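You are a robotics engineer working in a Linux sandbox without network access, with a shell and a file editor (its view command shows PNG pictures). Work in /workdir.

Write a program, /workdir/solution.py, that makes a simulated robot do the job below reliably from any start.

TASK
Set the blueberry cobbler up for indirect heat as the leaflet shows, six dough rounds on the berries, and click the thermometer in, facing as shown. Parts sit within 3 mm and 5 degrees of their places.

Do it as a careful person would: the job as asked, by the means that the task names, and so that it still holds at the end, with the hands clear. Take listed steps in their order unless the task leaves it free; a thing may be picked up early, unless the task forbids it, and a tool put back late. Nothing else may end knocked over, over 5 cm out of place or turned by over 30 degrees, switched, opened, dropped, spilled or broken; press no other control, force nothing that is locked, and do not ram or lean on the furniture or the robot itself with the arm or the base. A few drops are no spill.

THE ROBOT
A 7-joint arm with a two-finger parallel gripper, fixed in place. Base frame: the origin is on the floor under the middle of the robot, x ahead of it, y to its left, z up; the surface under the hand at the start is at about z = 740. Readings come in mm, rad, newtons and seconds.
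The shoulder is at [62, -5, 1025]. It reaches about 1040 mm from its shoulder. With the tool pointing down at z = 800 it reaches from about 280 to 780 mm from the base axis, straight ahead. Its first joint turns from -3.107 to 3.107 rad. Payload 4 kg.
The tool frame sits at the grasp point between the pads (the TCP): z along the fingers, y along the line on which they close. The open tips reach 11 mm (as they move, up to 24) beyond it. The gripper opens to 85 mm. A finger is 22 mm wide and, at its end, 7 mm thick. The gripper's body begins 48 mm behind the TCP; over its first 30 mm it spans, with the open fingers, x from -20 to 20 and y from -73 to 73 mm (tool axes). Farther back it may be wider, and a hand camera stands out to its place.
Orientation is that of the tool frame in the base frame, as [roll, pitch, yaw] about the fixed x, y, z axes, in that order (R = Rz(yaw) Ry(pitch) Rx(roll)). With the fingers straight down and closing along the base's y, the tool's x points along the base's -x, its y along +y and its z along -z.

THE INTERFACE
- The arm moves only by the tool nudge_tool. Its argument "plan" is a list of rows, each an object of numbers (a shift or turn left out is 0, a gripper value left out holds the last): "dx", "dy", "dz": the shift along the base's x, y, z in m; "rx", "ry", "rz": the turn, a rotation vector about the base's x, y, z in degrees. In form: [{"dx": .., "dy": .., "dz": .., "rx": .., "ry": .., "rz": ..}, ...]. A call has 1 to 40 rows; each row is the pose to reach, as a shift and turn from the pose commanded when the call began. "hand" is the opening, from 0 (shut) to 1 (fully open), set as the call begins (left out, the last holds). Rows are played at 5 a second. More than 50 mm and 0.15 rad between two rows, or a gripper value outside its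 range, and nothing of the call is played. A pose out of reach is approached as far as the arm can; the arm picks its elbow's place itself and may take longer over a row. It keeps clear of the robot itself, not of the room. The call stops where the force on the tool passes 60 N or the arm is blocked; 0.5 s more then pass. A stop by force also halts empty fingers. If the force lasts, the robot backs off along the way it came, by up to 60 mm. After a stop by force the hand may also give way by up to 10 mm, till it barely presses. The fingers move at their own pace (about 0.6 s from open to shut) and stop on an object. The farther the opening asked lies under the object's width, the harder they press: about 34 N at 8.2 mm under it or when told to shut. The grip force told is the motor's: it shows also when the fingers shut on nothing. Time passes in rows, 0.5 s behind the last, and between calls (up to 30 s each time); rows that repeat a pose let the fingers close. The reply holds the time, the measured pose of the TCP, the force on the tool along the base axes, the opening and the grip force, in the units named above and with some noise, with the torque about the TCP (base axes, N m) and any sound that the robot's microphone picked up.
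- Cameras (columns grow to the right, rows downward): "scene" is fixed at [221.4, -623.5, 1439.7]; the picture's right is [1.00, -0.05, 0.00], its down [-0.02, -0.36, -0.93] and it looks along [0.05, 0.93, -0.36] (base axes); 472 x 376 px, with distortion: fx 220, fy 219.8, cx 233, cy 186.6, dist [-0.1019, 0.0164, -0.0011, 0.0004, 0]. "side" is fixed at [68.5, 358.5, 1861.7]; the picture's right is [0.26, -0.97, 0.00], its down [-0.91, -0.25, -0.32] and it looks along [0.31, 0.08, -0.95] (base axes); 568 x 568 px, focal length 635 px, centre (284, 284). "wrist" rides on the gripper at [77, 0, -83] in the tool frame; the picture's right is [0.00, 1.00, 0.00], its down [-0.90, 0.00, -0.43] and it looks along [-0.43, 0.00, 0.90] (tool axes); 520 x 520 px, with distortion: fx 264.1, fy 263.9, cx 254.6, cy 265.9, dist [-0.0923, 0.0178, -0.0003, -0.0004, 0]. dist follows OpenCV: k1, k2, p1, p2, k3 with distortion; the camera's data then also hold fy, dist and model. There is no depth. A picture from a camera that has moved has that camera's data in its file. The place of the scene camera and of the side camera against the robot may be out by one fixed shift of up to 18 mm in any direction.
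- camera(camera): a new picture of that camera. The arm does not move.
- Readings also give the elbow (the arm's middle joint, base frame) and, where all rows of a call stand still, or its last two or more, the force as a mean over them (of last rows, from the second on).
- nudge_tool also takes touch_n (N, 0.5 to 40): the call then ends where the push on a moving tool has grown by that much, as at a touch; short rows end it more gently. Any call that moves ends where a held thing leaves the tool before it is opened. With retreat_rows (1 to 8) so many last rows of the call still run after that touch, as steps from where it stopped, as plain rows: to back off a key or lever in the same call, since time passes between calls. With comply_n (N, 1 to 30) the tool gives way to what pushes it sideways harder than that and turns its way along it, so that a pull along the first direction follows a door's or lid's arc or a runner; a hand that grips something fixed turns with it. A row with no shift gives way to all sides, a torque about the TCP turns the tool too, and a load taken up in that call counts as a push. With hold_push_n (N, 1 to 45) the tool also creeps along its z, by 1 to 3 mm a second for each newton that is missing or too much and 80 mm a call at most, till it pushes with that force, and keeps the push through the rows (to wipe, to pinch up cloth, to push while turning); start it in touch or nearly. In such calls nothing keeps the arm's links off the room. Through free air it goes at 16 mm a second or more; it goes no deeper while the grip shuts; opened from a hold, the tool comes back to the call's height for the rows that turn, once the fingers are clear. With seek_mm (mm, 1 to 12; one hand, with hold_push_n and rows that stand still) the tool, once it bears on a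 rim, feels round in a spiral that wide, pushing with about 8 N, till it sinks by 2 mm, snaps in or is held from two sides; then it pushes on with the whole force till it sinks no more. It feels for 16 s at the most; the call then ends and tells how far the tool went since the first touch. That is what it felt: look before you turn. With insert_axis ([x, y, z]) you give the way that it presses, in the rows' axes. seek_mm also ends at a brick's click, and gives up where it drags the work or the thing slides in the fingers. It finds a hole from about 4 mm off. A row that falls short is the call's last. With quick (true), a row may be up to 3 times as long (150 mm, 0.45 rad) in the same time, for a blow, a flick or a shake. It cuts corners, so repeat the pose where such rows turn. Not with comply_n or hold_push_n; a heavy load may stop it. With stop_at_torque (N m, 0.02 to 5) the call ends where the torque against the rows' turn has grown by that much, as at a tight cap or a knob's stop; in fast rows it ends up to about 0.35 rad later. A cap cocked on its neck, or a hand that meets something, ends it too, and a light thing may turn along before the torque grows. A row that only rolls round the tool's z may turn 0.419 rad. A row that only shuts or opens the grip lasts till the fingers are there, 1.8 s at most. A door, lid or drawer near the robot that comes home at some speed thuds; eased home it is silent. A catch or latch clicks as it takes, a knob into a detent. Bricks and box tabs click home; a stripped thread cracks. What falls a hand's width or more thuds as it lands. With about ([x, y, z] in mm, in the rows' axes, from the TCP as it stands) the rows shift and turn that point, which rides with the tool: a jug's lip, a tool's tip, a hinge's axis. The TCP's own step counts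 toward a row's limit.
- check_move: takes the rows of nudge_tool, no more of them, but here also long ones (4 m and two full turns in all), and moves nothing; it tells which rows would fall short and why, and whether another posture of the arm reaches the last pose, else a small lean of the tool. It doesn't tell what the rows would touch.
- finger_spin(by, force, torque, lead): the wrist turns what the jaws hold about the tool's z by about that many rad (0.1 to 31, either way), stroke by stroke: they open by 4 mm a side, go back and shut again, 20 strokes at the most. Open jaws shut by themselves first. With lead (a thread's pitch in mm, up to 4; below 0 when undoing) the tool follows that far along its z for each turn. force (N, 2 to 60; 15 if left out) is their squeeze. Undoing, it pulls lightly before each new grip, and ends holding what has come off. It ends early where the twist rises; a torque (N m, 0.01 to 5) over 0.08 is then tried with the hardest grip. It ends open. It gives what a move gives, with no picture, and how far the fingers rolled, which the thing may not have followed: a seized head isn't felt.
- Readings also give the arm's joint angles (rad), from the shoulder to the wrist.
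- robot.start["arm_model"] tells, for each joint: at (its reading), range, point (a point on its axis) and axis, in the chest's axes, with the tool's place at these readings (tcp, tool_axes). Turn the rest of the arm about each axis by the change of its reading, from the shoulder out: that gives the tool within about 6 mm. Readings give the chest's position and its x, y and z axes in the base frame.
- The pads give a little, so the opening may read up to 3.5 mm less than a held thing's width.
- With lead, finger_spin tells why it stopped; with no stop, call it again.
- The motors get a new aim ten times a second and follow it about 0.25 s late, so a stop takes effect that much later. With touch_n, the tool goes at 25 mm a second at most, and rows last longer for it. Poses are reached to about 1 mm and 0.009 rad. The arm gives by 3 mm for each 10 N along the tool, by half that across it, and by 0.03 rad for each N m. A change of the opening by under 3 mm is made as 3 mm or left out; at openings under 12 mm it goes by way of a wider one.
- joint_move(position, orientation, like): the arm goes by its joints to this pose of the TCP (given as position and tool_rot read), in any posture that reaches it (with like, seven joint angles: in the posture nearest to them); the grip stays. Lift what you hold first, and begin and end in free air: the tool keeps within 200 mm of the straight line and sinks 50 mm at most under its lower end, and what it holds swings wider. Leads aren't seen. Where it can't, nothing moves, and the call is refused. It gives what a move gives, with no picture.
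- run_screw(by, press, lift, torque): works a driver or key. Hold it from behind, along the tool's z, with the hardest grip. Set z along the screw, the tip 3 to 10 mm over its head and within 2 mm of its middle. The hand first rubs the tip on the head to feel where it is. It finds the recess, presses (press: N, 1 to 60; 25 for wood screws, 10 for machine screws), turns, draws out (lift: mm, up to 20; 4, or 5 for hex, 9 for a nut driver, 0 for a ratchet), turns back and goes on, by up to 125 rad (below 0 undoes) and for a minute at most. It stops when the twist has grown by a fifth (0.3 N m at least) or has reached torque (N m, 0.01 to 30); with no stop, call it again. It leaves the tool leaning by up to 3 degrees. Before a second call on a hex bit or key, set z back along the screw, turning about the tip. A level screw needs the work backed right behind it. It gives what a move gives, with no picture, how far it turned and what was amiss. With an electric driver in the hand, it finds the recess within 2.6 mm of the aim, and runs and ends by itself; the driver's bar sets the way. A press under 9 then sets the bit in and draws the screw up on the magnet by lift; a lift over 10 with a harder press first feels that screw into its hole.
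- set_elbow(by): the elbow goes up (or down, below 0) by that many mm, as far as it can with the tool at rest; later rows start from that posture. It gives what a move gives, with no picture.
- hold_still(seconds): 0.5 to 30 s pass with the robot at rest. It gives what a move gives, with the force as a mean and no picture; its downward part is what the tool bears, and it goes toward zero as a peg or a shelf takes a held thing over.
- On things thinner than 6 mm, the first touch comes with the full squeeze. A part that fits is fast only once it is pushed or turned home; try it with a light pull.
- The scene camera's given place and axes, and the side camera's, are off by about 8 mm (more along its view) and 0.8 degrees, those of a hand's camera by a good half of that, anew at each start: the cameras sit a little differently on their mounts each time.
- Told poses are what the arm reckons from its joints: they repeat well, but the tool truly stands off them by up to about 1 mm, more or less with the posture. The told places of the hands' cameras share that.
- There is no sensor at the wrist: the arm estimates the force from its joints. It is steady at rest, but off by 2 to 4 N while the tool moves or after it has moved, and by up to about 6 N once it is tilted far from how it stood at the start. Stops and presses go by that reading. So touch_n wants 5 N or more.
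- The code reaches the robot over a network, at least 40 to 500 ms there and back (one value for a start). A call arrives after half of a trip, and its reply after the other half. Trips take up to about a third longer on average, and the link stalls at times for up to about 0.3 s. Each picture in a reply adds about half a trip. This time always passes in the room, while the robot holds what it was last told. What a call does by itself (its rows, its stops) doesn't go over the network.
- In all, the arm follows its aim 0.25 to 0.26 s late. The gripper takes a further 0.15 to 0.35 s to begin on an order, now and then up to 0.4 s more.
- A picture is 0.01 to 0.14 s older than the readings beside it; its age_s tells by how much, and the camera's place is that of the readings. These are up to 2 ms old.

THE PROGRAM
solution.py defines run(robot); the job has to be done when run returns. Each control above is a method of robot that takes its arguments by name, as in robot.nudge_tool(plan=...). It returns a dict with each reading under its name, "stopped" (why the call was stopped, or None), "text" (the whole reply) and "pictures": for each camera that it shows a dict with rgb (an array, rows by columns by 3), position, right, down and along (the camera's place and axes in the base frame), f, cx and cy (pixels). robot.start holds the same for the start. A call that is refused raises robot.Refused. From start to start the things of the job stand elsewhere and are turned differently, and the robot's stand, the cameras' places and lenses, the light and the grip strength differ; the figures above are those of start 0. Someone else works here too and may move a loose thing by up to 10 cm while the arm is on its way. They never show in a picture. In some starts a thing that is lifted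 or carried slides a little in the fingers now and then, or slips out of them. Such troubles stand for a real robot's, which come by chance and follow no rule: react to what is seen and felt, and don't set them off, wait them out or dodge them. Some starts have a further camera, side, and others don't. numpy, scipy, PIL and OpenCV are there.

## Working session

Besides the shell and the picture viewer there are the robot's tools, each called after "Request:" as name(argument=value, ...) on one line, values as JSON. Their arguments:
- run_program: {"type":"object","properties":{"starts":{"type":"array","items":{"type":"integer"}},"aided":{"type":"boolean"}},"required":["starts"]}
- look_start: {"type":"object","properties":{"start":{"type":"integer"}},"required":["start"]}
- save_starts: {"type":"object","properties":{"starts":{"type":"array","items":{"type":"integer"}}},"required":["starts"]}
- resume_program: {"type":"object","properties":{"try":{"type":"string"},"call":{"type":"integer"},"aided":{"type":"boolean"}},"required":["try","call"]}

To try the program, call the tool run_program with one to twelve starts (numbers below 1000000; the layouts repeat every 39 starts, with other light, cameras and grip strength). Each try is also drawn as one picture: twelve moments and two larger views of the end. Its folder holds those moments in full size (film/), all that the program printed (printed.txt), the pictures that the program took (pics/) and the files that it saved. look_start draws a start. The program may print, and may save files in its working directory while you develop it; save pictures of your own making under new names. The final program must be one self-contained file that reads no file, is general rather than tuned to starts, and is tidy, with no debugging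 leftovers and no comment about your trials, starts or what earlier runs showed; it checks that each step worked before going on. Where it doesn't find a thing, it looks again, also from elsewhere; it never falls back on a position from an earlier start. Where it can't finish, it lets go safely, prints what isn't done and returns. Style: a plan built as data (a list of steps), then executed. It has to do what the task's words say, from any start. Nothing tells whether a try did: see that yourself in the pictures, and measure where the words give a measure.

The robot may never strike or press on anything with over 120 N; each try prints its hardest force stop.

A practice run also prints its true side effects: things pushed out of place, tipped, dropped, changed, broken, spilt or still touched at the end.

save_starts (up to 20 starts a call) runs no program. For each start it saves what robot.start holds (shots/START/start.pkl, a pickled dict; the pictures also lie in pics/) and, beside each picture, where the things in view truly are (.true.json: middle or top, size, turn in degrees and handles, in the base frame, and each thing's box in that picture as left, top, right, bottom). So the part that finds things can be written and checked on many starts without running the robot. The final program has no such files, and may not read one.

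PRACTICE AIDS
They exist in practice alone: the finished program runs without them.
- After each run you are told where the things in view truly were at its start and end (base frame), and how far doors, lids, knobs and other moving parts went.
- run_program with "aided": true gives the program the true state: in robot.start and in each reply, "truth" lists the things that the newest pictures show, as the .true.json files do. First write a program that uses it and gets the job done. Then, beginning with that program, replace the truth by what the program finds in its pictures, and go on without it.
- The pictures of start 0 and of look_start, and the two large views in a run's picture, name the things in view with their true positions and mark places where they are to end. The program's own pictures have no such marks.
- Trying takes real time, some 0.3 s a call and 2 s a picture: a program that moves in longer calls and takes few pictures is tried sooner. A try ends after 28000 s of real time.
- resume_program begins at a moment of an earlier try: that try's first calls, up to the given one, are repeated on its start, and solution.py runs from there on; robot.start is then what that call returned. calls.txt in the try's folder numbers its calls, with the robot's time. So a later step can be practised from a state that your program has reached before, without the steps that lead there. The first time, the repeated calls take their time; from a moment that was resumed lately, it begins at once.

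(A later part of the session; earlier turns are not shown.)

```bash
cd /workdir; cat src/p1_geometry.py src/p2_vision.py
```

```text
"""Sets the blueberry cobbler up for indirect heat, as the leaflet shows.

Lengths are in mm and angles in degrees (joint angles in rad). A pose is a 4 x 4 matrix in the base frame.
"""
from collections import namedtuple
from contextlib import suppress
from functools import lru_cache
from itertools import product

import cv2
import numpy as np
from scipy import fft
from scipy.optimize import least_squares
from scipy.spatial.transform import Rotation


# ---------------------------------------------------------------------------------------------------- geometry

def vec(*values):
    return np.array(values, float)


UP = vec(0, 0, 1)


def unit(v):
    return v / (np.linalg.norm(v, axis=-1, keepdims=True) + 1e-12)


def wrap(angle):
    return (angle + 180) % 360 - 180


def heading(v):
    return np.degrees(np.arctan2(v[1], v[0]))


def shift(x=0., y=0., z=0.):
    pose = np.eye(4)
    pose[:3, 3] = x, y, z
    return pose


def turn(axis, angle):
    """A turn about "x", "y", "z" or a vector."""
    axis = np.eye(3)["xyz".index(axis)] if isinstance(axis, str) else unit(axis)
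    pose = np.eye(4)
    pose[:3, :3] = cv2.Rodrigues(axis * np.radians(angle))[0]
    return pose


def twist(step):
    """The pose made of a shift (three values) and a rotation vector in degrees (three more)."""
    pose = shift(*step[:3])
    pose[:3, :3] = cv2.Rodrigues(np.radians(step[3:]))[0]
    return pose


def about(point, pose):
    """The motion `pose`, carried out about `point`."""
    return shift(*point) @ pose @ shift(*-point)


def inverse(pose):
    return np.linalg.inv(pose)


def apply(pose, points):
    return np.asarray(points, float) @ pose[:3, :3].T + pose[:3, 3]


def place(pose):
    return pose[:3, 3]


def yaw(pose):
    return heading(pose[:3, 0])


def tilt(pose):
    return np.degrees(np.arccos(np.clip(pose[2, 2], -1, 1)))


def level(pose):
    return shift(*place(pose)) @ turn("z", yaw(pose))


def rotation_between(a, b):
    """The rotation vector, in degrees about the base's axes, that turns pose a to pose b."""
    return Rotation.from_matrix(b[:3, :3] @ a[:3, :3].T).as_rotvec(degrees=True)


def gap(a, b):
    """Distance and angle between two poses."""
    return np.linalg.norm(place(a) - place(b)), np.linalg.norm(rotation_between(a, b))


def blend(a, b, share):
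    pose = twist(np.r_[0, 0, 0, rotation_between(a, b) * share]) @ a
    pose[:3, 3] = place(a) + (place(b) - place(a)) * share
    return pose


# ---------------------------------------------------------------------------------------------------- the robot

SHOULDER = vec(60, 0, 1024.8)
UPPER_ARM, FOREARM, WRIST_TO_TCP = 420.8, 314.3, 309.5
FULL_OPENING = 85.
CAMERA_TILT = 25.5
CAMERA = shift(77, 0, -83) @ turn("y", -CAMERA_TILT) @ turn("z", 90)


def bearing(point):
    return heading(point - SHOULDER)


def joints_for(tool):
    """The joint angles for a tool pose, with the elbow straight up."""
    w = place(tool) - WRIST_TO_TCP * tool[:3, 2] - SHOULDER
    q1 = np.arctan2(w[1], w[0])
    q4 = np.arccos(np.clip((w @ w - UPPER_ARM ** 2 - FOREARM ** 2) / (2 * UPPER_ARM * FOREARM), -1, 1))
    q2 = np.arctan2(np.hypot(w[0], w[1]), w[2]) - np.arctan2(FOREARM * np.sin(q4), UPPER_ARM + FOREARM * np.cos(q4))
    m = (turn("z", np.degrees(q1)) @ turn("y", np.degrees(q2 + q4))).T @ tool @ turn("z", 180)
    return vec(q1, q2, 0, q4, -np.arctan2(m[1, 2], m[0, 2]), np.arccos(np.clip(m[2, 2], -1, 1)),
               -np.arctan2(m[2, 1], -m[2, 0]))


def tool_at(joints):
    q = np.degrees(joints)
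    return (shift(*SHOULDER) @ turn("z", q[0]) @ turn("y", q[1]) @ shift(z=UPPER_ARM) @ turn("z", -q[2])
            @ turn("y", q[3]) @ shift(z=FOREARM) @ turn("z", -q[4]) @ turn("y", q[5]) @ turn("z", 180 - q[6])
            @ shift(z=WRIST_TO_TCP))


def ease(tool):
    """How far, in rad, the arm stays from the ends of its comfortable range at this pose. Below 0: out of reach."""
    q = joints_for(tool)
    return min(q[3] - .4, 2.45 - q[3], 2.0 - abs(q[4]), q[5] - .2, 1.98 - q[5], 2.8 - abs(q[6]))


def hand(towards, lean=0.):
    """The tool pointing down with its camera on the side `towards`, the fingers leaning that way by `lean`."""
    return turn("z", towards) @ turn("y", -lean) @ turn("x", 180)


def fingertip(opening):
    """How far the fingertips reach beyond the TCP."""
    return 10.3 + 57.15 * (np.sqrt(1 - ((opening / 2 - 5) / 57.15) ** 2) - .755)


def finger_sections(opening):
    """Cross-sections of a finger and its linkage: z, half the width in x, inner y and outer y."""
    y, z = opening / 2, fingertip(opening)
    return np.array([(z, 11, y, y + 7), (z - 3.6, 11, y, y + 7), (z - 10, 11, y, y + 13.5), (z - 32, 11, y, y + 14),
                     (z - 38, 14, y, y + 17), (z - 56, 14, y - 4, y + 31), (-62, 20, 0, y / 2 + 52), (-78, 20, 0, 45)])


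# ---------------------------------------------------------------------------------------------------- pictures

def warmth(rgb):
    return 250 * (rgb[..., :1] - rgb[..., 2:]) / (rgb.sum(-1, keepdims=True) + 40)


CUES = {
    "dark": lambda rgb: -rgb.mean(-1, keepdims=True),
    "bright": lambda rgb: rgb[..., :2].mean(-1, keepdims=True),
    "steel": lambda rgb: 2 * rgb[..., 2:],
    "dough": lambda rgb: rgb @ np.float32([[-.8], [2.1], [-.9]]),
    "warm": warmth,
    "blue": lambda rgb: -warmth(rgb),
    "any": lambda rgb: rgb / 3 ** .5,
}


def sample(image, pixels):
    """The picture's values at any array of pixel places; channels make the last axis."""
    flat = pixels.reshape(-1, pixels.shape[-2], 2).astype(np.float32)
    values = cv2.remap(image, flat, None, cv2.INTER_LINEAR, borderMode=cv2.BORDER_REPLICATE)
    return values.reshape(*pixels.shape[:-1], -1)


class Shot:
    """A picture of the wrist camera. `mount` is how the camera truly sits, against its told pose."""

    def __init__(self, picture, opening, mount):
        self.rgb = np.asarray(picture["rgb"], np.float32)
        self.focal = vec(picture["f"], picture.get("fy", picture["f"]))
        self.centre = vec(picture["cx"], picture["cy"])
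        self.distortion = vec(*picture.get("dist", np.zeros(5)))
        self.told = shift(*picture["position"])
        self.told[:3, :3] = Rotation.from_matrix(np.c_[picture["right"], picture["down"], picture["along"]]).as_matrix()
        self.tool = self.told @ inverse(CAMERA)
        self.opening = opening
        self.slopes = {}
        self.seat(mount)

    def seat(self, mount):
        """Takes on the camera's mount (None while unknown) and masks the hand out."""
        self.pose = self.told if mount is None else self.told @ mount
        self.eye = place(self.pose)
        self.free = np.zeros(self.rgb.shape[:2], np.uint8)
        self.free[5:-5, 5:-5] = 1
        rim = 56 if mount is None else 9
        blocks = [[(x, y, z) for x in (-24, 24) for y in (-40, 40) for z in (-48, -70)]]
        sections = finger_sections(self.opening)[:-1]
        for side in (-1, 1):
            for pair in zip(sections, sections[1:]):
                blocks.append([(x * half, side * y, z) for z, half, *ys in pair for y in ys for x in (-1, 1)])
        for block in blocks:
            hull = cv2.convexHull(self.project(apply(self.tool, block)).astype(np.int32))
            cv2.fillConvexPoly(self.free, hull, 0)
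            cv2.polylines(self.free, [hull], True, 0, rim)

    def project(self, points):
        c = (points - self.eye) @ self.pose[:3, :3]
        x, y = (c[..., i] / np.maximum(c[..., 2], 1) for i in (0, 1))
        k1, k2, p1, p2, k3 = self.distortion
        r2 = np.minimum(x * x + y * y, 4)
        g = 1 + r2 * (k1 + r2 * (k2 + r2 * k3))
        return self.centre + self.focal * np.stack([x * g + 2 * p1 * x * y + p2 * (r2 + 2 * x * x),
                                                    y * g + 2 * p2 * x * y + p1 * (r2 + 2 * y * y)], -1)

    def rays(self, pixels):
        """The lines of sight through pixels, in the camera's axes."""
        flat = ((pixels - self.centre) / self.focal).reshape(-1, 1, 2)
        ideal = cv2.undistortPointsIter(flat, np.eye(3), self.distortion, None, None, (3, 30, 1e-9))[:, 0]
        return unit(np.c_[ideal, np.ones(len(ideal))])

    def shows(self, pixels):
        column, row = (np.clip(pixels[..., i], 0, self.free.shape[1 - i] - 1).astype(int) for i in (0, 1))
        return self.free[row, column] > 0

    def colours(self, points):
        """The colours of those of the points that are in view."""
        pixels = self.project(points)
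        return sample(self.rgb, pixels)[self.shows(pixels)]

    def slope(self, cue, pixels, normals):
        """How steeply the cue falls along `normals`; for "any", how steeply the colour changes."""
        if cue not in self.slopes:
            image = cv2.GaussianBlur(CUES[cue](self.rgb), (0, 0), .6)
            self.slopes[cue] = [cv2.Sobel(image, cv2.CV_32F, *order, scale=-1 / 8) for order in ((1, 0), (0, 1))]
        fall = sum(sample(self.slopes[cue][i], pixels) * normals[:, None, i, None] for i in (0, 1))
        return np.linalg.norm(fall, axis=-1) if cue == "any" else fall[..., 0]


# ---------------------------------------------------------------------------------------------------- shapes

# Points along a part's edges, each with the edge's direction and the way outwards, in which the `cue` falls. A `rib`
# of that half-width falls on both sides. The edge is only seen where the line of sight, outwards over upwards, has
# a slope within `view`.
Edges = namedtuple("Edges", "points along outward cue rib view")
Shape = namedtuple("Shape", "name edges size symmetry")
ALWAYS, FROM_INSIDE = (-np.inf, np.inf), (-np.inf, 0)


def line(a, b, cue, rib=0., view=ALWAYS, spacing=6.):
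    a, b = vec(*a), vec(*b)
    count = max(2, int(np.linalg.norm(b - a) / spacing))
    along = np.tile(unit(b - a), (count, 1))
    points = a + (b - a) * ((np.arange(count) + .5) / count)[:, None]
    return Edges(points, along, unit(np.cross(along, UP)), cue, rib, view)


def arc(centre, radius, cue, rib=0., view=ALWAYS, span=(0, 360), spacing=2.):
    count = max(2, int(np.radians(span[1] - span[0]) * radius / spacing))
    angle = np.radians(span[0] + (span[1] - span[0]) * (np.arange(count) + .5) / count)
    outward = np.c_[np.cos(angle), np.sin(angle), 0 * angle]
    return Edges(vec(*centre) + radius * outward, np.cross(UP, outward), outward, cue, rib, view)


def join(*pieces):
    return Edges(*(np.vstack([piece[i] for piece in pieces]) for i in range(3)), *pieces[0][3:])


def outline(a, b, z, corner, *style):
    """A rectangle of half-sizes a and b with round corners."""
    pieces = []
    for k, (x, y) in enumerate([(a, b), (b, a)] * 2):
        quarter = turn("z", 90 * k)
        pieces.append(line(*apply(quarter, [(x, corner - y, z), (x, y - corner, z)]), *style, spacing=4.))
        if corner:
            middle = apply(quarter, (x - corner, y - corner, z))
            pieces.append(arc(middle, corner, *style, span=(90 * k, 90 * k + 90), spacing=4.))
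    return join(*pieces)


GRATE_TOP, SOCKET_TOP = 18., 34.
SOCKET_PLACE = vec(130.5, -78, SOCKET_TOP)
GRATE = Shape("grate", [
    outline(145.7, 95.9, 16.6, 0, "dark", 0, FROM_INSIDE),
    join(*[line((x, -62, 17.6), (x, 62, 17.6), "steel", 4.5, spacing=12.) for x in np.arange(-6, 7) * 20.1]),
], (146, 96, 26), 180)
SOCKET = Shape("socket", [arc((0, 0, 0), 10.3, "any", spacing=1.5), arc((0, 0, -2.2), 3.3, "dark", spacing=.8)],
               (11, 11, 0), 0)
SHIELD = Shape("heat shield", [
    outline(112.2, 77.2, 19.6, 9, "warm", 0, FROM_INSIDE),
    outline(113.5, 78.5, 19.8, 10, "bright", 1.1),
], (115, 80, 20), 180)
TRIVET = Shape("trivet", [
    outline(107, 72, 25.2, 0, "any", 1.4),
    join(*[line((x, -66, 28.2), (x, 66, 28.2), "any", 1.3, spacing=8.) for x in np.arange(-4, 5) * 22]),
], (110, 75, 30), 180)
DISH = Shape("dish", [
    outline(91, 62.7, 48.7, 21, "blue", 2.6),
    join(*[line((x, -14, 46), (x, 14, 46), "blue", 4., spacing=4.) for x in (-121, 121)],
         *[line((97 * s, y, 46), (110 * s, y, 46), "blue", 4., spacing=4.) for s in (-1, 1) for y in (-24, 24)]),
], (127, 65, 52), 180)
ROUND = Shape("dough round", [
    arc((0, 0, 19.8), 20.75, "dough", 0, (-np.inf, -.2)),
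    arc((0, 0, 12), 22.3, "dough", 0, (-.2, .12)),
    arc((0, 0, 2.8), 21.15, "dough", 0, (.12, np.inf)),
    arc((0, 0, 20.1), 19.6, "bright", 0, (.15, np.inf)),
], (22, 22, 20), 0)
ROUND_FROM_AFAR = ROUND._replace(edges=[arc((0, 0, 19.5), 21, "dough")])
DIAL = Shape("dial", [arc((0, 0, 7), 21.3, "any")], (23, 23, 7), 0)
STEM = [line((25, 0, 0), (34, 0, 0), "any", 3.8, spacing=.7), line((42, 0, 0), (51, 0, 0), "any", 2.8, spacing=.7),
        join(*[line((38, 4.5 * s, 1), (38, 7.5 * s, 1), "any", 2.3, spacing=.5) for s in (-1, 1)])]
THERMOMETER = Shape("thermometer", DIAL.edges + STEM, (54, 23, 7), 360)
COLLAR = [join(*[line(*[(x, 8 * side * np.sin(b), 8 * np.cos(b)) for b in (a, a + .2)], "any")
                 for side in (-1, 1) for a in np.arange(*span, .2)]) for x, span in ((39.5, (.4, 1.3)), (34.5, (1.9, 2.6)))]
TIP = join(*[line((52.5, 2.5 * side, 0), (55.3, .3 * side, 0), "any", spacing=.4) for side in (-1, 1)])
HELD_THERMOMETER = THERMOMETER._replace(edges=[arc((0, 0, 7), 21, "any", spacing=4.), *STEM[:2], *COLLAR, TIP])
BOARD = Shape("board", [outline(115, 65, 7.5, 0, "warm")], (115, 65, 8), 180)
BLOCK = Shape("block", [outline(30, 30, 22, 0, "any"), arc((0, 0, 22), 4, "dark", spacing=1.5)], (30, 30, 22), 90)
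SHEET = [(-210, 0, 0), (210, 0, 0), (210, 135, 265), (-210, 135, 265)]
LEAFLET = Shape("leaflet", [line(SHEET[i], SHEET[(i + 1) % 4], "steel", spacing=12.) for i in range(4)],
                (210, 30, 265), 360)
LEAFLET_FOOT = LEAFLET._replace(edges=LEAFLET.edges[:1])


# ---------------------------------------------------------------------------------------------------- finding things

# `support` is the share of the edge in view that the pictures bear out, `doubt` the worst error to expect of the place.
Sighting = namedtuple("Sighting", "pose support doubt")
Match = namedtuple("Match", "shot points normals found weight")

FLAT = vec(30, 30, .01, .01, .01, 15)
LOOSE = vec(30, 30, 10, 15, 15, 15)
NO_SPIN = vec(1, 1, 1, 1, 1, .001)


def hidden(eye, points, blockers):
    """Which of the points lie behind the top of one of the blockers, given as (pose, size)."""
    behind = np.zeros(len(points), bool)
    for pose, (a, b, top) in blockers:
        start, ends = apply(inverse(pose), eye), apply(inverse(pose), points)
        share = (top - start[2]) / np.minimum(ends[:, 2] - start[2], -1e-6)
        cross = start + (ends - start) * share[:, None]
        behind |= (share < 1) & (abs(cross[:, 0]) < a + 2) & (abs(cross[:, 1]) < b + 2)
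    return behind


def match_edges(shot, edges, pose, reach, blockers=()):
    """Looks for each edge point in the picture, up to `reach` pixels to either side of where it should be."""
    points, along, outward = apply(pose, edges.points), edges.along @ pose[:3, :3].T, edges.outward @ pose[:3, :3].T
    pixels = shot.project(points)
    way = unit(shot.project(points + along) - pixels)
    normals = np.c_[way[:, 1], -way[:, 0]]
    normals *= np.where(((shot.project(points + outward) - pixels) * normals).sum(1) < 0, -1, 1)[:, None]
    across = unit(np.cross(along, points - shot.eye))
    half = abs(((shot.project(points + edges.rib * across) - pixels) * normals).sum(1))[:, None]
    seen = shot.shows(pixels + normals * (half + 1)) & shot.shows(pixels - normals * (half + 1))
    seen &= ~hidden(shot.eye, points, blockers)
    sight = shot.eye - points
    slant = (sight * outward).sum(1) / np.maximum(sight @ pose[:3, 2], 1e-6)
    seen &= (edges.view[0] < slant) & (slant < edges.view[1])
    if not seen.any():
        return None
    pixels, normals, half = pixels[seen], normals[seen], half[seen]
    steps = np.arange(-reach - .5, reach + .6, .5)
    strength = shot.slope(edges.cue, pixels[:, None] + normals[:, None] * (steps + half)[..., None], normals)
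    if edges.rib:
        other = shot.slope(edges.cue, pixels[:, None] + normals[:, None] * (steps - half)[..., None], -normals)
        strength = (np.sqrt(np.maximum(strength, 0) + 1) + np.sqrt(np.maximum(other, 0) + 1)) ** 2 / 4 - 1
    peaks = (strength[:, 1:-1] >= strength[:, :-2]) & (strength[:, 1:-1] > strength[:, 2:])
    best = np.argmax(peaks * strength[:, 1:-1] / (1 + (steps[1:-1] / reach) ** 2), 1)
    rows = np.arange(len(best))
    left, top, right = (strength[rows, best + k] for k in range(3))
    offset = steps[best + 1] + np.clip(.25 * (left - right) / np.minimum(left - 2 * top + right, -1e-6), -.5, .5)
    weight = peaks[rows, best] * np.clip((top - 1.5) / 3, 0, 1)
    return Match(shot, edges.points[seen], normals, (pixels * normals).sum(1) + offset, weight)


def misses(matches, pose):
    return np.concatenate([(m.shot.project(apply(pose, m.points)) * m.normals).sum(1) - m.found for m in matches])


def fit(shape, shots, guess, freedom=FLAT, reach=6., blockers=(), pivot=None):
    """Moves a shape from `guess` onto its edges in the pictures. `freedom` tells how far it may be off: three shifts
    and three turns, in its own frame or that of the `pivot`."""
    pivot = guess if pivot is None else pivot
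    rest = inverse(pivot) @ guess
    step = np.zeros(6)
    while True:
        pose = pivot @ twist(step) @ rest
        matches = [match_edges(shot, edges, pose, reach, blockers) for shot in shots for edges in shape.edges]
        matches = [m for m in matches if m is not None]
        if not matches:
            return Sighting(guess, 0., np.inf)
        weight = np.concatenate([m.weight for m in matches])
        miss = misses(matches, pose)
        slopes = np.stack([misses(matches, pivot @ twist(step + .05 * e) @ rest) - miss for e in np.eye(6)], 1) / .05
        change = np.zeros(6)
        for _ in range(4):
            trust = weight / (1 + ((miss + slopes @ change) / (reach / 3.5)) ** 2) ** 2
            normal = slopes.T * trust @ slopes + np.diag(freedom ** -2.)
            change = -np.linalg.solve(normal, slopes.T @ (trust * miss) + step / freedom ** 2)
        step += change
        if reach <= 2:
            support = np.mean(weight * (abs(miss + slopes @ change) < 1))
            doubt = np.sqrt(np.linalg.eigvalsh(np.linalg.inv(normal)[:3, :3]).max())
            return Sighting(pivot @ twist(step) @ rest, support, doubt)
        reach *= .8


def plan_view(shots, cue, centre, extent, cell):
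    """The direction of the cue's edges, as complex numbers, on a level grid about `centre`."""
    ticks = np.arange(-extent, extent, cell)
    grid = centre + np.stack([*np.meshgrid(ticks, ticks), np.zeros((len(ticks),) * 2)], -1)
    total, weights = 0, 1e-9
    for shot in shots:
        pixels = shot.project(grid)
        image = cv2.GaussianBlur(sample(cv2.GaussianBlur(CUES[cue](shot.rgb), (0, 0), .6), pixels), (0, 0), .6)
        fall = -(cv2.Sobel(image, cv2.CV_32F, 1, 0) + 1j * cv2.Sobel(image, cv2.CV_32F, 0, 1)) / 8
        if cue == "any":
            fall = (fall ** 2).sum(-1)
        sharpness = (shot.eye[2] - centre[2]) * 300 ** 2 / np.linalg.norm(grid - shot.eye, axis=-1) ** 3
        weight = shot.shows(pixels) * sharpness ** 2
        total = total + weight * fall / (abs(fall) + (16 if cue == "any" else 4))
        weights = weights + weight
    return total / weights


def search(shape, shots, centre, radius, count, taken=()):
    """The likeliest level poses of a shape whose origin lies within `radius` of `centre`, at its height, and not in
    one of the `taken` places, given as (pose, size)."""
    cell = 3. if max(shape.size) > 80 else 2.
    extent = radius + np.hypot(*shape.size[:2]) + 10
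    top = centre + UP * shape.edges[0].points[0, 2]
    views = {cue: plan_view(shots, cue, top, extent, cell) for cue in {edges.cue for edges in shape.edges}}
    side = len(next(iter(views.values())))
    size = (fft.next_fast_len(side),) * 2
    spectra = {cue: fft.fft2(view.astype(np.complex64), size) for cue, view in views.items()}
    best, angles = np.full((side, side), -1.), np.zeros((side, side))
    for angle in np.arange(0, max(shape.symmetry, 1), 1.2 * np.degrees(cell / np.hypot(*shape.size[:2])) * 1.5):
        product = 0
        for edges in shape.edges:
            spin = np.exp(1j * np.radians(angle))
            points, outward = (spin * (v[:, 0] + 1j * v[:, 1]) for v in (edges.points, edges.outward))
            template = np.zeros(size, np.complex64)
            for way in (outward, -outward) if edges.rib else (outward,):
                cells = (points + edges.rib * way) / cell
                index = np.round(cells.imag).astype(int), np.round(cells.real).astype(int)
                np.add.at(template, index, (way ** 2 if edges.cue == "any" else way) / (2 if edges.rib else 1))
            product = product + spectra[edges.cue] * np.conj(fft.fft2(template))
        score = fft.ifft2(product).real[:side, :side]
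        angles[score > best] = angle
        best = np.maximum(best, score)
    x, y = np.meshgrid(*[np.arange(side) * cell - extent] * 2)
    best[np.hypot(x, y) > radius] = -1
    for pose, size in taken:
        local = apply(inverse(pose), centre + np.stack([x, y, 0 * x], -1))
        best[(abs(local[..., :2]) < vec(*size[:2]) + min(shape.size[:2]) / 2).all(-1)] = -1
    poses = []
    for _ in range(count):
        at = np.unravel_index(best.argmax(), best.shape)
        if best[at] <= 0:
            break
        poses.append(shift(*centre + (x[at], y[at], 0)) @ turn("z", angles[at]))
        best[np.hypot(x - x[at], y - y[at]) < 15] = -1
    return poses


def best_shots(shots, shape, pose, count):
    """The shots that show a shape at this pose largest and most complete."""
    points = apply(pose, shape.edges[0].points)

    def worth(shot):
        sight = shot.eye - place(pose)
        return shot.shows(shot.project(points)).mean() ** 3 * sight[2] / np.linalg.norm(sight) ** 3
    return sorted(shots, key=worth, reverse=True)[:count]


def best_fit(shape, shots, guesses, *how):
    return max((fit(shape, shots, guess, *how) for guess in guesses), key=lambda sighting: sighting.support,
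               default=Sighting(None, 0., np.inf))


def top_colours(shot, pose, height, radius):
    rings = [arc((0, 0, height), radius * share, "any", spacing=1.).points for share in (.25, .5, .75, 1)]
    return shot.colours(apply(pose, np.vstack(rings)))


def is_dough(shot, pose):
    colours = top_colours(shot, pose, 20, 12)
    if not len(colours):
        return False
    red, green, blue = np.median(colours, 0)
    return green - blue > .13 * green and red - green < .8 * (green - blue)


def shows_print(shot, pose):
    """Whether the thermometer's side that the pose calls its top is the printed one rather than the plain back."""
    grey = top_colours(shot, pose, 7, 16).mean(1)
    return np.percentile(abs(np.diff(grey)), 93) > .08 * np.median(grey)


def plain_discs(shot, radius, height):
    """Poses that a plain disc at about this height would have, if it were one of the smooth ovals in the picture."""
    image = cv2.GaussianBlur(shot.rgb, (0, 0), .8)
    rough = np.linalg.norm([cv2.Sobel(image, cv2.CV_32F, *order, scale=1 / 8) for order in ((1, 0), (0, 1))], axis=(0, 3))
    poses = []
    for limit in (2.5, 5):
        smooth = cv2.morphologyEx(np.uint8(rough < limit) * shot.free, cv2.MORPH_OPEN, np.ones((3, 3), np.uint8))
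        for contour in cv2.findContours(smooth, cv2.RETR_LIST, cv2.CHAIN_APPROX_NONE)[0]:
            if not 40 < len(contour) < 400:
                continue
            rays = shot.rays(contour[:, 0].astype(float)) @ shot.pose[:3, :3].T
            sight = unit(rays.mean(0))
            far = (height - shot.eye[2]) / sight[2]
            if not 0 < far < 600:
                continue
            u = unit(np.cross(sight, (1, 0, 0)))
            v = np.cross(sight, u)
            flat = far * rays / (rays @ sight)[:, None] @ np.c_[u, v]
            (x, y), axes, angle = cv2.fitEllipse(flat.astype(np.float32))
            aligned = np.exp(-1j * np.radians(angle)) * (flat - (x, y)) @ (1, 1j)
            ragged = np.std(2 * np.hypot(aligned.real / axes[0], aligned.imag / axes[1]))
            minor, major = vec(*axes) + 4 * far / shot.focal[0]
            if ragged > .08 or abs(major / 2 / radius - 1) > .15:
                continue
            aside = (u * np.cos(np.radians(angle)) + v * np.sin(np.radians(angle))) * np.sqrt(major ** 2 - minor ** 2)
            poses += [shift(*shot.eye + far * sight + x * u + y * v)
                      @ turn(np.cross(UP, normal), np.degrees(np.arccos(normal[2])))
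                      for normal in (unit(side * aside - minor * sight) for side in (-1, 1)) if normal[2] > .6]
    return poses


def aim_stem(shots, dial):
    """Turns a lying thermometer about its dial to where the stem shows best, and tells how well it shows."""
    poses = np.array([dial @ turn("z", a) @ turn("y", b) for a in range(0, 360, 3) for b in (-8, 0, 8)])
    if tilt(dial) > 22:
        poses = poses[poses[:, 2, 0] > .85 * np.sin(np.radians(tilt(dial)))]
    total = 0
    for shot in shots:
        contrasts = []
        for edges in STEM:
            points = edges.points @ poses[:, :3, :3].transpose(0, 2, 1) + poses[:, None, :3, 3]
            along = edges.along @ poses[:, :3, :3].transpose(0, 2, 1)
            aside = unit(np.cross(along, points - shot.eye)) * (edges.rib + 2.2)
            middle, left, right = (sample(shot.rgb, shot.project(points + k * aside)) for k in (0, 1, -1))
            ridge = np.maximum(((middle - left) * (middle - right)).sum(-1), 0) ** .5
            contrast = np.minimum(3 * ridge / ((middle + left + right).mean(-1) + 1), .6)
            contrasts.append((contrast * shot.shows(shot.project(points))).mean(1))
        total = total + np.mean(np.sqrt(contrasts), 0) ** 2 / len(shots)
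    return poses[total.argmax()], total.max()


def fit_thermometer(shots, guess):
    """Fits a lying thermometer: the dial first, then the stem."""
    dial = fit(DIAL, shots, guess, vec(10, 10, 5, 5, 5, .01), 5.)
    pose, stem = aim_stem(shots, dial.pose)
    whole = fit(THERMOMETER, shots, pose, vec(10, 10, 5, 2, 2, 5), 3.)
    return whole._replace(support=(dial.support + whole.support) / 2 * min(stem / .25, 1))
```

```bash
cd /workdir; cat src/p2z_calib.py src/p3_room.py src/p4_arm.py src/p5_parts.py
```

```text
# ---------------------------------------------------------------------------------------------------- the camera's mount

def common_features(shots):
    """Features seen in two shots: the numbers of the shots and the lines of sight in each."""
    sift, matcher, features, pairs = cv2.SIFT_create(900, contrastThreshold=.02, enable_precise_upscale=True), cv2.BFMatcher(), {}, []
    for i, shot in enumerate(shots):
        keys, looks = sift.detectAndCompute(shot.rgb.mean(-1).astype(np.uint8), shot.free)
        if len(keys) < 10:
            continue
        rays = shot.rays(np.array([key.pt for key in keys]))
        for j, (other_rays, other_looks) in features.items():
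            pairs += [(i, j, rays[m.queryIdx], other_rays[m.trainIdx])
                      for m, second in matcher.knnMatch(looks, other_looks, 2) if m.distance < .7 * second.distance]
        features[i] = rays, looks
    return [np.array(column) for column in zip(*pairs)]


def find_mount(shots):
    """How the camera sits on the hand, from what several shots have in common."""
    first, second, rays_a, rays_b = common_features(shots)
    told = np.array([shot.told for shot in shots])

    def crossings(poses, use):
        """By how many pixels each pair of lines of sight misses, how far off the nearer end is, and at what angle."""
        i, j = first[use], second[use]
        a, b = np.einsum("nij,nj->ni", poses[i, :3, :3], rays_a[use]), np.einsum("nij,nj->ni", poses[j, :3, :3], rays_b[use])
        base, normal = poses[j, :3, 3] - poses[i, :3, 3], np.cross(a, b)
        sine = np.linalg.norm(normal, axis=1) + 1e-9
        far_a, far_b = ((np.cross(base, ray) * normal).sum(1) / sine ** 2 for ray in (b, a))
        return (base * normal).sum(1) / sine / (np.hypot(far_a, far_b) + 1e-9) * shots[0].focal[0], np.minimum(far_a, far_b), sine

    miss, far, sine = crossings(told, slice(None))
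    use = np.flatnonzero((abs(miss) < 20) & (far > 100) & (far < 900) & (sine > .1))
    step = np.zeros(6)
    for scale in (5, 2, 1):
        step = least_squares(lambda s: crossings(told @ twist(s), use)[0], step, loss="cauchy", f_scale=scale).x
    use = use[abs(crossings(told @ twist(step), use)[0]) < 1.2]
    use = use[::len(use) // 2500 + 1]

    def errors(x):
        """Each told pose may itself be slightly off: x holds the mount and then six values a shot."""
        slips = np.array([twist(slip * vec(.5, .5, .5, .05, .05, .05)) for slip in x[6:].reshape(-1, 6)])
        return np.r_[np.tanh(2 * crossings(told @ slips @ twist(x[:6]), use)[0]), x[6:], x[:6] / vec(8, 8, 8, 1, 1, 1)]
    return twist(least_squares(errors, np.r_[step, np.zeros(6 * len(shots))], max_nfev=15).x[:6])


# ---------------------------------------------------------------------------------------------------- room to move

# A box with round upright corners; with a `wall`, only a ring of that thickness.
Solid = namedtuple("Solid", "pose half corner wall")


def slab(a, b, bottom, top, corner=0., wall=0., at=(0, 0)):
    return Solid(shift(*at, (bottom + top) / 2), vec(a, b, (top - bottom) / 2), corner, wall)


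def posed(pose, solids):
    return [solid._replace(pose=pose @ solid.pose) for solid in solids]


def box_distance(excess):
    return np.linalg.norm(np.maximum(excess, 0), axis=-1) + np.minimum(excess.max(-1), 0)


def distance(solid, points):
    """How far the points lie outside a solid; inside it, below 0."""
    excess = abs((points - place(solid.pose)) @ solid.pose[:3, :3]) - solid.half
    sideways = box_distance(excess[..., :2] + solid.corner) - solid.corner
    if solid.wall:
        sideways = abs(sideways + solid.wall / 2) - solid.wall / 2
    return box_distance(np.stack([sideways, excess[..., 2]], -1))


def clearances(points, solids, horizon=60.):
    """The least distance of the points from each of the solids, as far as the horizon."""
    points = points.reshape(-1, 3)
    gaps = []
    for solid in solids:
        reach = abs(solid.pose[:3, :3]) @ solid.half + horizon
        near = points[(abs(points - place(solid.pose)) < reach).all(1)]
        gaps.append(min(distance(solid, near).min(), horizon) if len(near) else horizon)
    return np.array(gaps)


def surface(solids, spacing):
    """Points all over the outside of the solids."""
    clouds = []
    for solid in solids:
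        ticks = [np.linspace(-half, half, int(np.ceil(2 * half / spacing)) + 1) for half in solid.half]
        points = np.stack(np.meshgrid(*ticks), -1).reshape(-1, 3)
        points = points[(abs(points) > solid.half - 1e-6).any(1)]
        inner = np.clip(points[:, :2], solid.corner - solid.half[:2], solid.half[:2] - solid.corner)
        beyond = points[:, :2] - inner
        points[:, :2] = inner + unit(beyond) * np.minimum(np.linalg.norm(beyond, axis=1, keepdims=True), solid.corner)
        clouds.append(apply(solid.pose, points))
    return np.vstack(clouds)


HAND_BODY = surface([slab(46, 46, -350, -78, 46), slab(21, 17, -115, -77, at=(82, 0)),
                     slab(20, 20, -130, -85, at=(-37, 0)), slab(40, 46, -180, -125, 15, at=(40, 0))], 24)


@lru_cache
def hand_points(opening):
    """Points all over the hand, in the tool's frame."""
    sections = finger_sections(opening)
    sections = np.vstack([sections, (sections[1:] + sections[:-1]) / 2])
    return np.vstack([HAND_BODY, [(x * half, side * y, z) for z, half, *ys in sections for y in ys
                                  for x in (-1, -.5, 0, .5, 1) for side in (-1, 1)]])


def swept(poses, points):
    return np.array([apply(pose, points) for pose in poses])


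def backed(tool, by):
    """The tool drawn back as nearly upwards as it can go without the pads moving across their faces."""
    closing = tool[:3, 1]
    return shift(*by * unit(UP - closing[2] * closing)) @ tool


def risk(tool, opening, solids):
    """How awkward and tight it is to work at this pose: infinite where it is out of reach or the hand won't fit."""
    slack = min(ease(tool), ease(backed(tool, 60)))
    if slack < -.2:
        return np.inf
    gaps = clearances(apply(tool, hand_points(opening)), solids, 25.)
    if gaps.min() < 0:
        return np.inf
    return np.exp(-gaps / 3).sum() + .3 * np.exp(-slack / .1) + .02 * abs(joints_for(tool)[6])


# ---------------------------------------------------------------------------------------------------- the arm

class Trouble(Exception):
    """Something didn't go as planned. The step may be tried again."""


ROW_KEYS = "dx", "dy", "dz", "rx", "ry", "rz"
ROWS_A_SECOND, MOST_ROWS, TURN_SPEED = 5, 40, 38.


class Arm:
    def __init__(self, robot):
        self.robot = robot
        self.mount = None
        self.read(robot.start)

    def read(self, reply):
        self.reply = reply
        self.pose = shift(*reply["position"])
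        self.pose[:3, :3] = Rotation.from_euler("xyz", reply["tool_rot"]).as_matrix()
        self.joints = vec(*reply["joint angles"])
        self.opening = reply["opening"]

    def shoot(self):
        reply = self.robot.camera(camera="wrist")
        shot = Shot(reply["pictures"]["wrist"], self.opening, self.mount)
        dev_shot(self, reply, shot)  #dev
        return shot

    def nudge(self, poses, **options):
        """Plays the poses as rows and tells whether they ran to their end."""
        rows = [np.r_[(place(pose) - place(self.pose)) / 1000, rotation_between(self.pose, pose)] for pose in poses]
        self.read(self.robot.nudge_tool(plan=[dict(zip(ROW_KEYS, map(float, row))) for row in rows], **options))
        dev_nudge(self, poses, options)  #dev
        return not self.reply["stopped"] and "out of reach" not in self.reply["text"]

    def follow(self, poses, speed=200., **options):
        """Goes through the poses, starting and stopping gently, and tells whether it got to the last."""
        poses = [self.pose, *poses]
        legs = [gap(a, b) for a, b in zip(poses, poses[1:])]
        clock = np.cumsum([0] + [max(length / speed, angle / TURN_SPEED, 1e-3) for length, angle in legs])
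        needed = 1.5 * ROWS_A_SECOND * clock[-1]
        calls = int(np.ceil(needed / (MOST_ROWS - 1)))
        beats = np.linspace(0, 1, int(np.ceil(needed / calls)) + 1)[1:]
        for call in range(calls):
            times = (call + beats ** 2 * (3 - 2 * beats)) / calls * clock[-1]
            marks = np.minimum(np.interp(times, clock, range(len(poses))), len(legs) - 1e-9)
            rows = [blend(poses[int(mark)], poses[int(mark) + 1], mark % 1) for mark in marks]
            if not self.nudge(rows + rows[-1:], **options):
                return False
        return True

    def go(self, *poses, speed=200., **options):
        if not self.follow(poses, speed, **options):
            raise Trouble(f"the arm stopped short ({self.reply['stopped'] or 'out of reach'})")

    def swing(self, goal):
        """Goes by the joints to the posture with the elbow straight up."""
        joints = joints_for(goal)
        angles = Rotation.from_matrix(goal[:3, :3]).as_euler("xyz")
        try:
            self.read(self.robot.joint_move(position=place(goal).tolist(), orientation=angles.tolist(),
                                            like=joints.tolist()))
        except self.robot.Refused:
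            log("joint_move refused", place(goal), joints)  #dev
            self.go(*[tool_at(q) for q in np.linspace(self.joints, joints, 30)[1:]])
        if gap(self.pose, goal)[0] > 15:
            raise Trouble("the arm didn't get where it was sent")

    def set_opening(self, opening):
        for _ in range(3):
            if self.nudge([self.pose] * 3, hand=opening / FULL_OPENING):
                break

    def heard_click(self):
        return any(word in line for line in self.reply["text"].splitlines() if line.startswith("heard")
                   for word in ("snap", "click"))


# ---------------------------------------------------------------------------------------------------- parts and grips

# `tool` is the tool's pose in the part's frame. The fingers come in at the opening `enter`, are told to go to `shut`,
# then read within `reads`, and let go at `leave`.
Grip = namedtuple("Grip", "tool enter shut reads leave cost")
LEANS = (0, 12, -12, 24, 35, 45)
UPRIGHT = turn("y", 90)


def pads(orientation, spot, width, ahead=0.):
    """The tool with its fingertips, `width` apart, at `spot`, and then moved `ahead` along their ends."""
    return shift(*spot) @ orientation @ shift(x=ahead, z=-fingertip(width))


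def sine(angle):
    return np.sin(np.radians(angle))


SHIELD_GRIPS = [
    Grip(pads(hand(along + back, lean), (*wall, 5 + abs(sine(lean)) * (11 - 12 * abs(sine(lean)))), 3, 12 * sine(lean)),
         25, 0, (1.5, 7), 25, cost + abs(lean) / 150)
    for wall, along, cost in (((0, -78.5), 0, 0), ((113.5, 0), 90, .3)) for back in (0, 180) for lean in LEANS]
TRIVET_GRIPS = [Grip(pads(hand(90, lean), (0, 0, 22), 48), 55, 30, (44, 51), 55, abs(lean) / 100) for lean in LEANS]
DISH_GRIPS = [
    Grip(pads(turn("x", 20) @ hand(towards, lean), (0, -58.3, 33.6 + 11 * abs(sine(lean))), 8),
         25, 0, (2, 12), 25, abs(lean) / 40)
    for towards in (0, 180) for lean in (0, 10, -10, 20)]
ROUND_GRIPS = [Grip(pads(hand(0, lean), (0, 0, 12), 41, 8 * sine(lean)), enter, 38.5, (36, 44), 46.5, cost + abs(lean) / 100)
               for enter, cost in ((58, 0), (50, .3)) for lean in LEANS]
RIM_GRIPS = [Grip(pads(hand(towards, lean), (0, 0, max(-3.5, 11 * abs(sine(lean)) - 10)), 46, 7 * sine(lean)),
                  enter, 30, (42, 49), 58, cost + abs(lean) / 100 + abs(sine(towards)) / 4)
             for enter, cost in ((60, 0), (53, .3)) for towards in (0, 25, -25, 180, 155, -155, 45, -45, 135, -135)
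             for lean in (*LEANS, 55, 65)]
STANDING_GRIPS = [Grip(pads(hand(0, lean), (7, 0, 2.5), 46), 60, 30, (42, 49), 60, cost) for lean, cost in ((50, 0), (42, .2))]
FACE_GRIPS = [Grip(inverse(UPRIGHT) @ pads(hand(towards, lean), (0, 0, 7), 14), 34, 0, (11, 18), 34, abs(lean) / 60)
              for towards in (90, -90) for lean in (0, 12, -12, 24)]

# `afar` is the shape to search for, `held` the one to follow in the fingers, and `sure` the support that counts as
# seen. `levels` are the heights over the table at which the part may lie flat; the last is the one in the stack.
Part = namedtuple("Part", "shape afar sure levels solids grips held", defaults=((), None))

GRATE_PART = Part(GRATE, GRATE, .5, (0,), [
    slab(146, 96, 0, GRATE_TOP), slab(10.5, 10.5, 0, SOCKET_TOP, 10.5, at=SOCKET_PLACE[:2]),
    *[slab(14, 14, 0, 26, at=(x - 14, y)) for x in (-110, 110) for y in (-75, 75)]])
SHIELD_PART = Part(SHIELD, SHIELD, .7, (0, 18), [slab(115, 80, 0, 3, 10), slab(115, 80, 0, 20, 10, 3)],
                   SHIELD_GRIPS, SHIELD)
TRIVET_PART = Part(TRIVET, TRIVET, .7, (0, 22), [slab(109.5, 74.5, 0, 30)], TRIVET_GRIPS, TRIVET)
DISH_PART = Part(DISH, DISH, .48, (0, 52), [
    slab(88, 59, 0, 34, 20), slab(94, 65.5, 0, 50.5, 24, 5.7), *[slab(15, 28, 42, 50, at=(x, 0)) for x in (-112, 112)]],
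    DISH_GRIPS, DISH)
ROUND_PART = Part(ROUND, ROUND_FROM_AFAR, .5, (0, 8, 18, 86), [slab(22, 22, 0, 20, 22)], ROUND_GRIPS)
THERMOMETER_PART = Part(THERMOMETER, DIAL, .62, (7.7, 15.7, 25.7), [
    slab(23, 23, -7.5, 7.5, 23), slab(16, 4, -4, 4, at=(39, 0)), slab(3, 8, -7.5, 7.5, at=(37, 0))],
    RIM_GRIPS, HELD_THERMOMETER)
BOARD_PART = Part(BOARD, BOARD, .45, (0,), [slab(115, 65, 0, 8)])
BLOCK_PART = Part(BLOCK, BLOCK, .85, (0,), [slab(30, 30, 0, 22)])
LEAFLET_PART = Part(LEAFLET, LEAFLET_FOOT, .7, (2,), [
    Solid(turn("x", 63) @ shift(0, 149, -20), vec(214, 152, 22), 0, 0), slab(214, 60, 0, 140, at=(0, 135))])


class Thing:
    """A part on the table. `spot` is its place on the grate once its turn has come."""

    def __init__(self, part, pose=None):
        self.part, self.pose, self.spot = part, pose, None
        self.name = part.shape.name
        self.small = min(part.shape.size[:2]) < 30

    def solids(self):
        return posed(self.pose, self.part.solids)

    def top(self):
        return apply(self.pose, (0, 0, self.part.shape.size[2]))

    def footprint(self):
        return self.pose, self.part.shape.size

    def spins(self):
        """The turns that leave the thing looking the same."""
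        return [turn("z", angle) for angle in np.arange(0, 360, self.part.shape.symmetry or 7.5)]

    def turned_like(self, other):
        """Of the poses that leave the thing looking the same, the one nearest to the other pose."""
        return min((self.pose @ spin for spin in self.spins()), key=lambda pose: gap(pose, other)[1])
```

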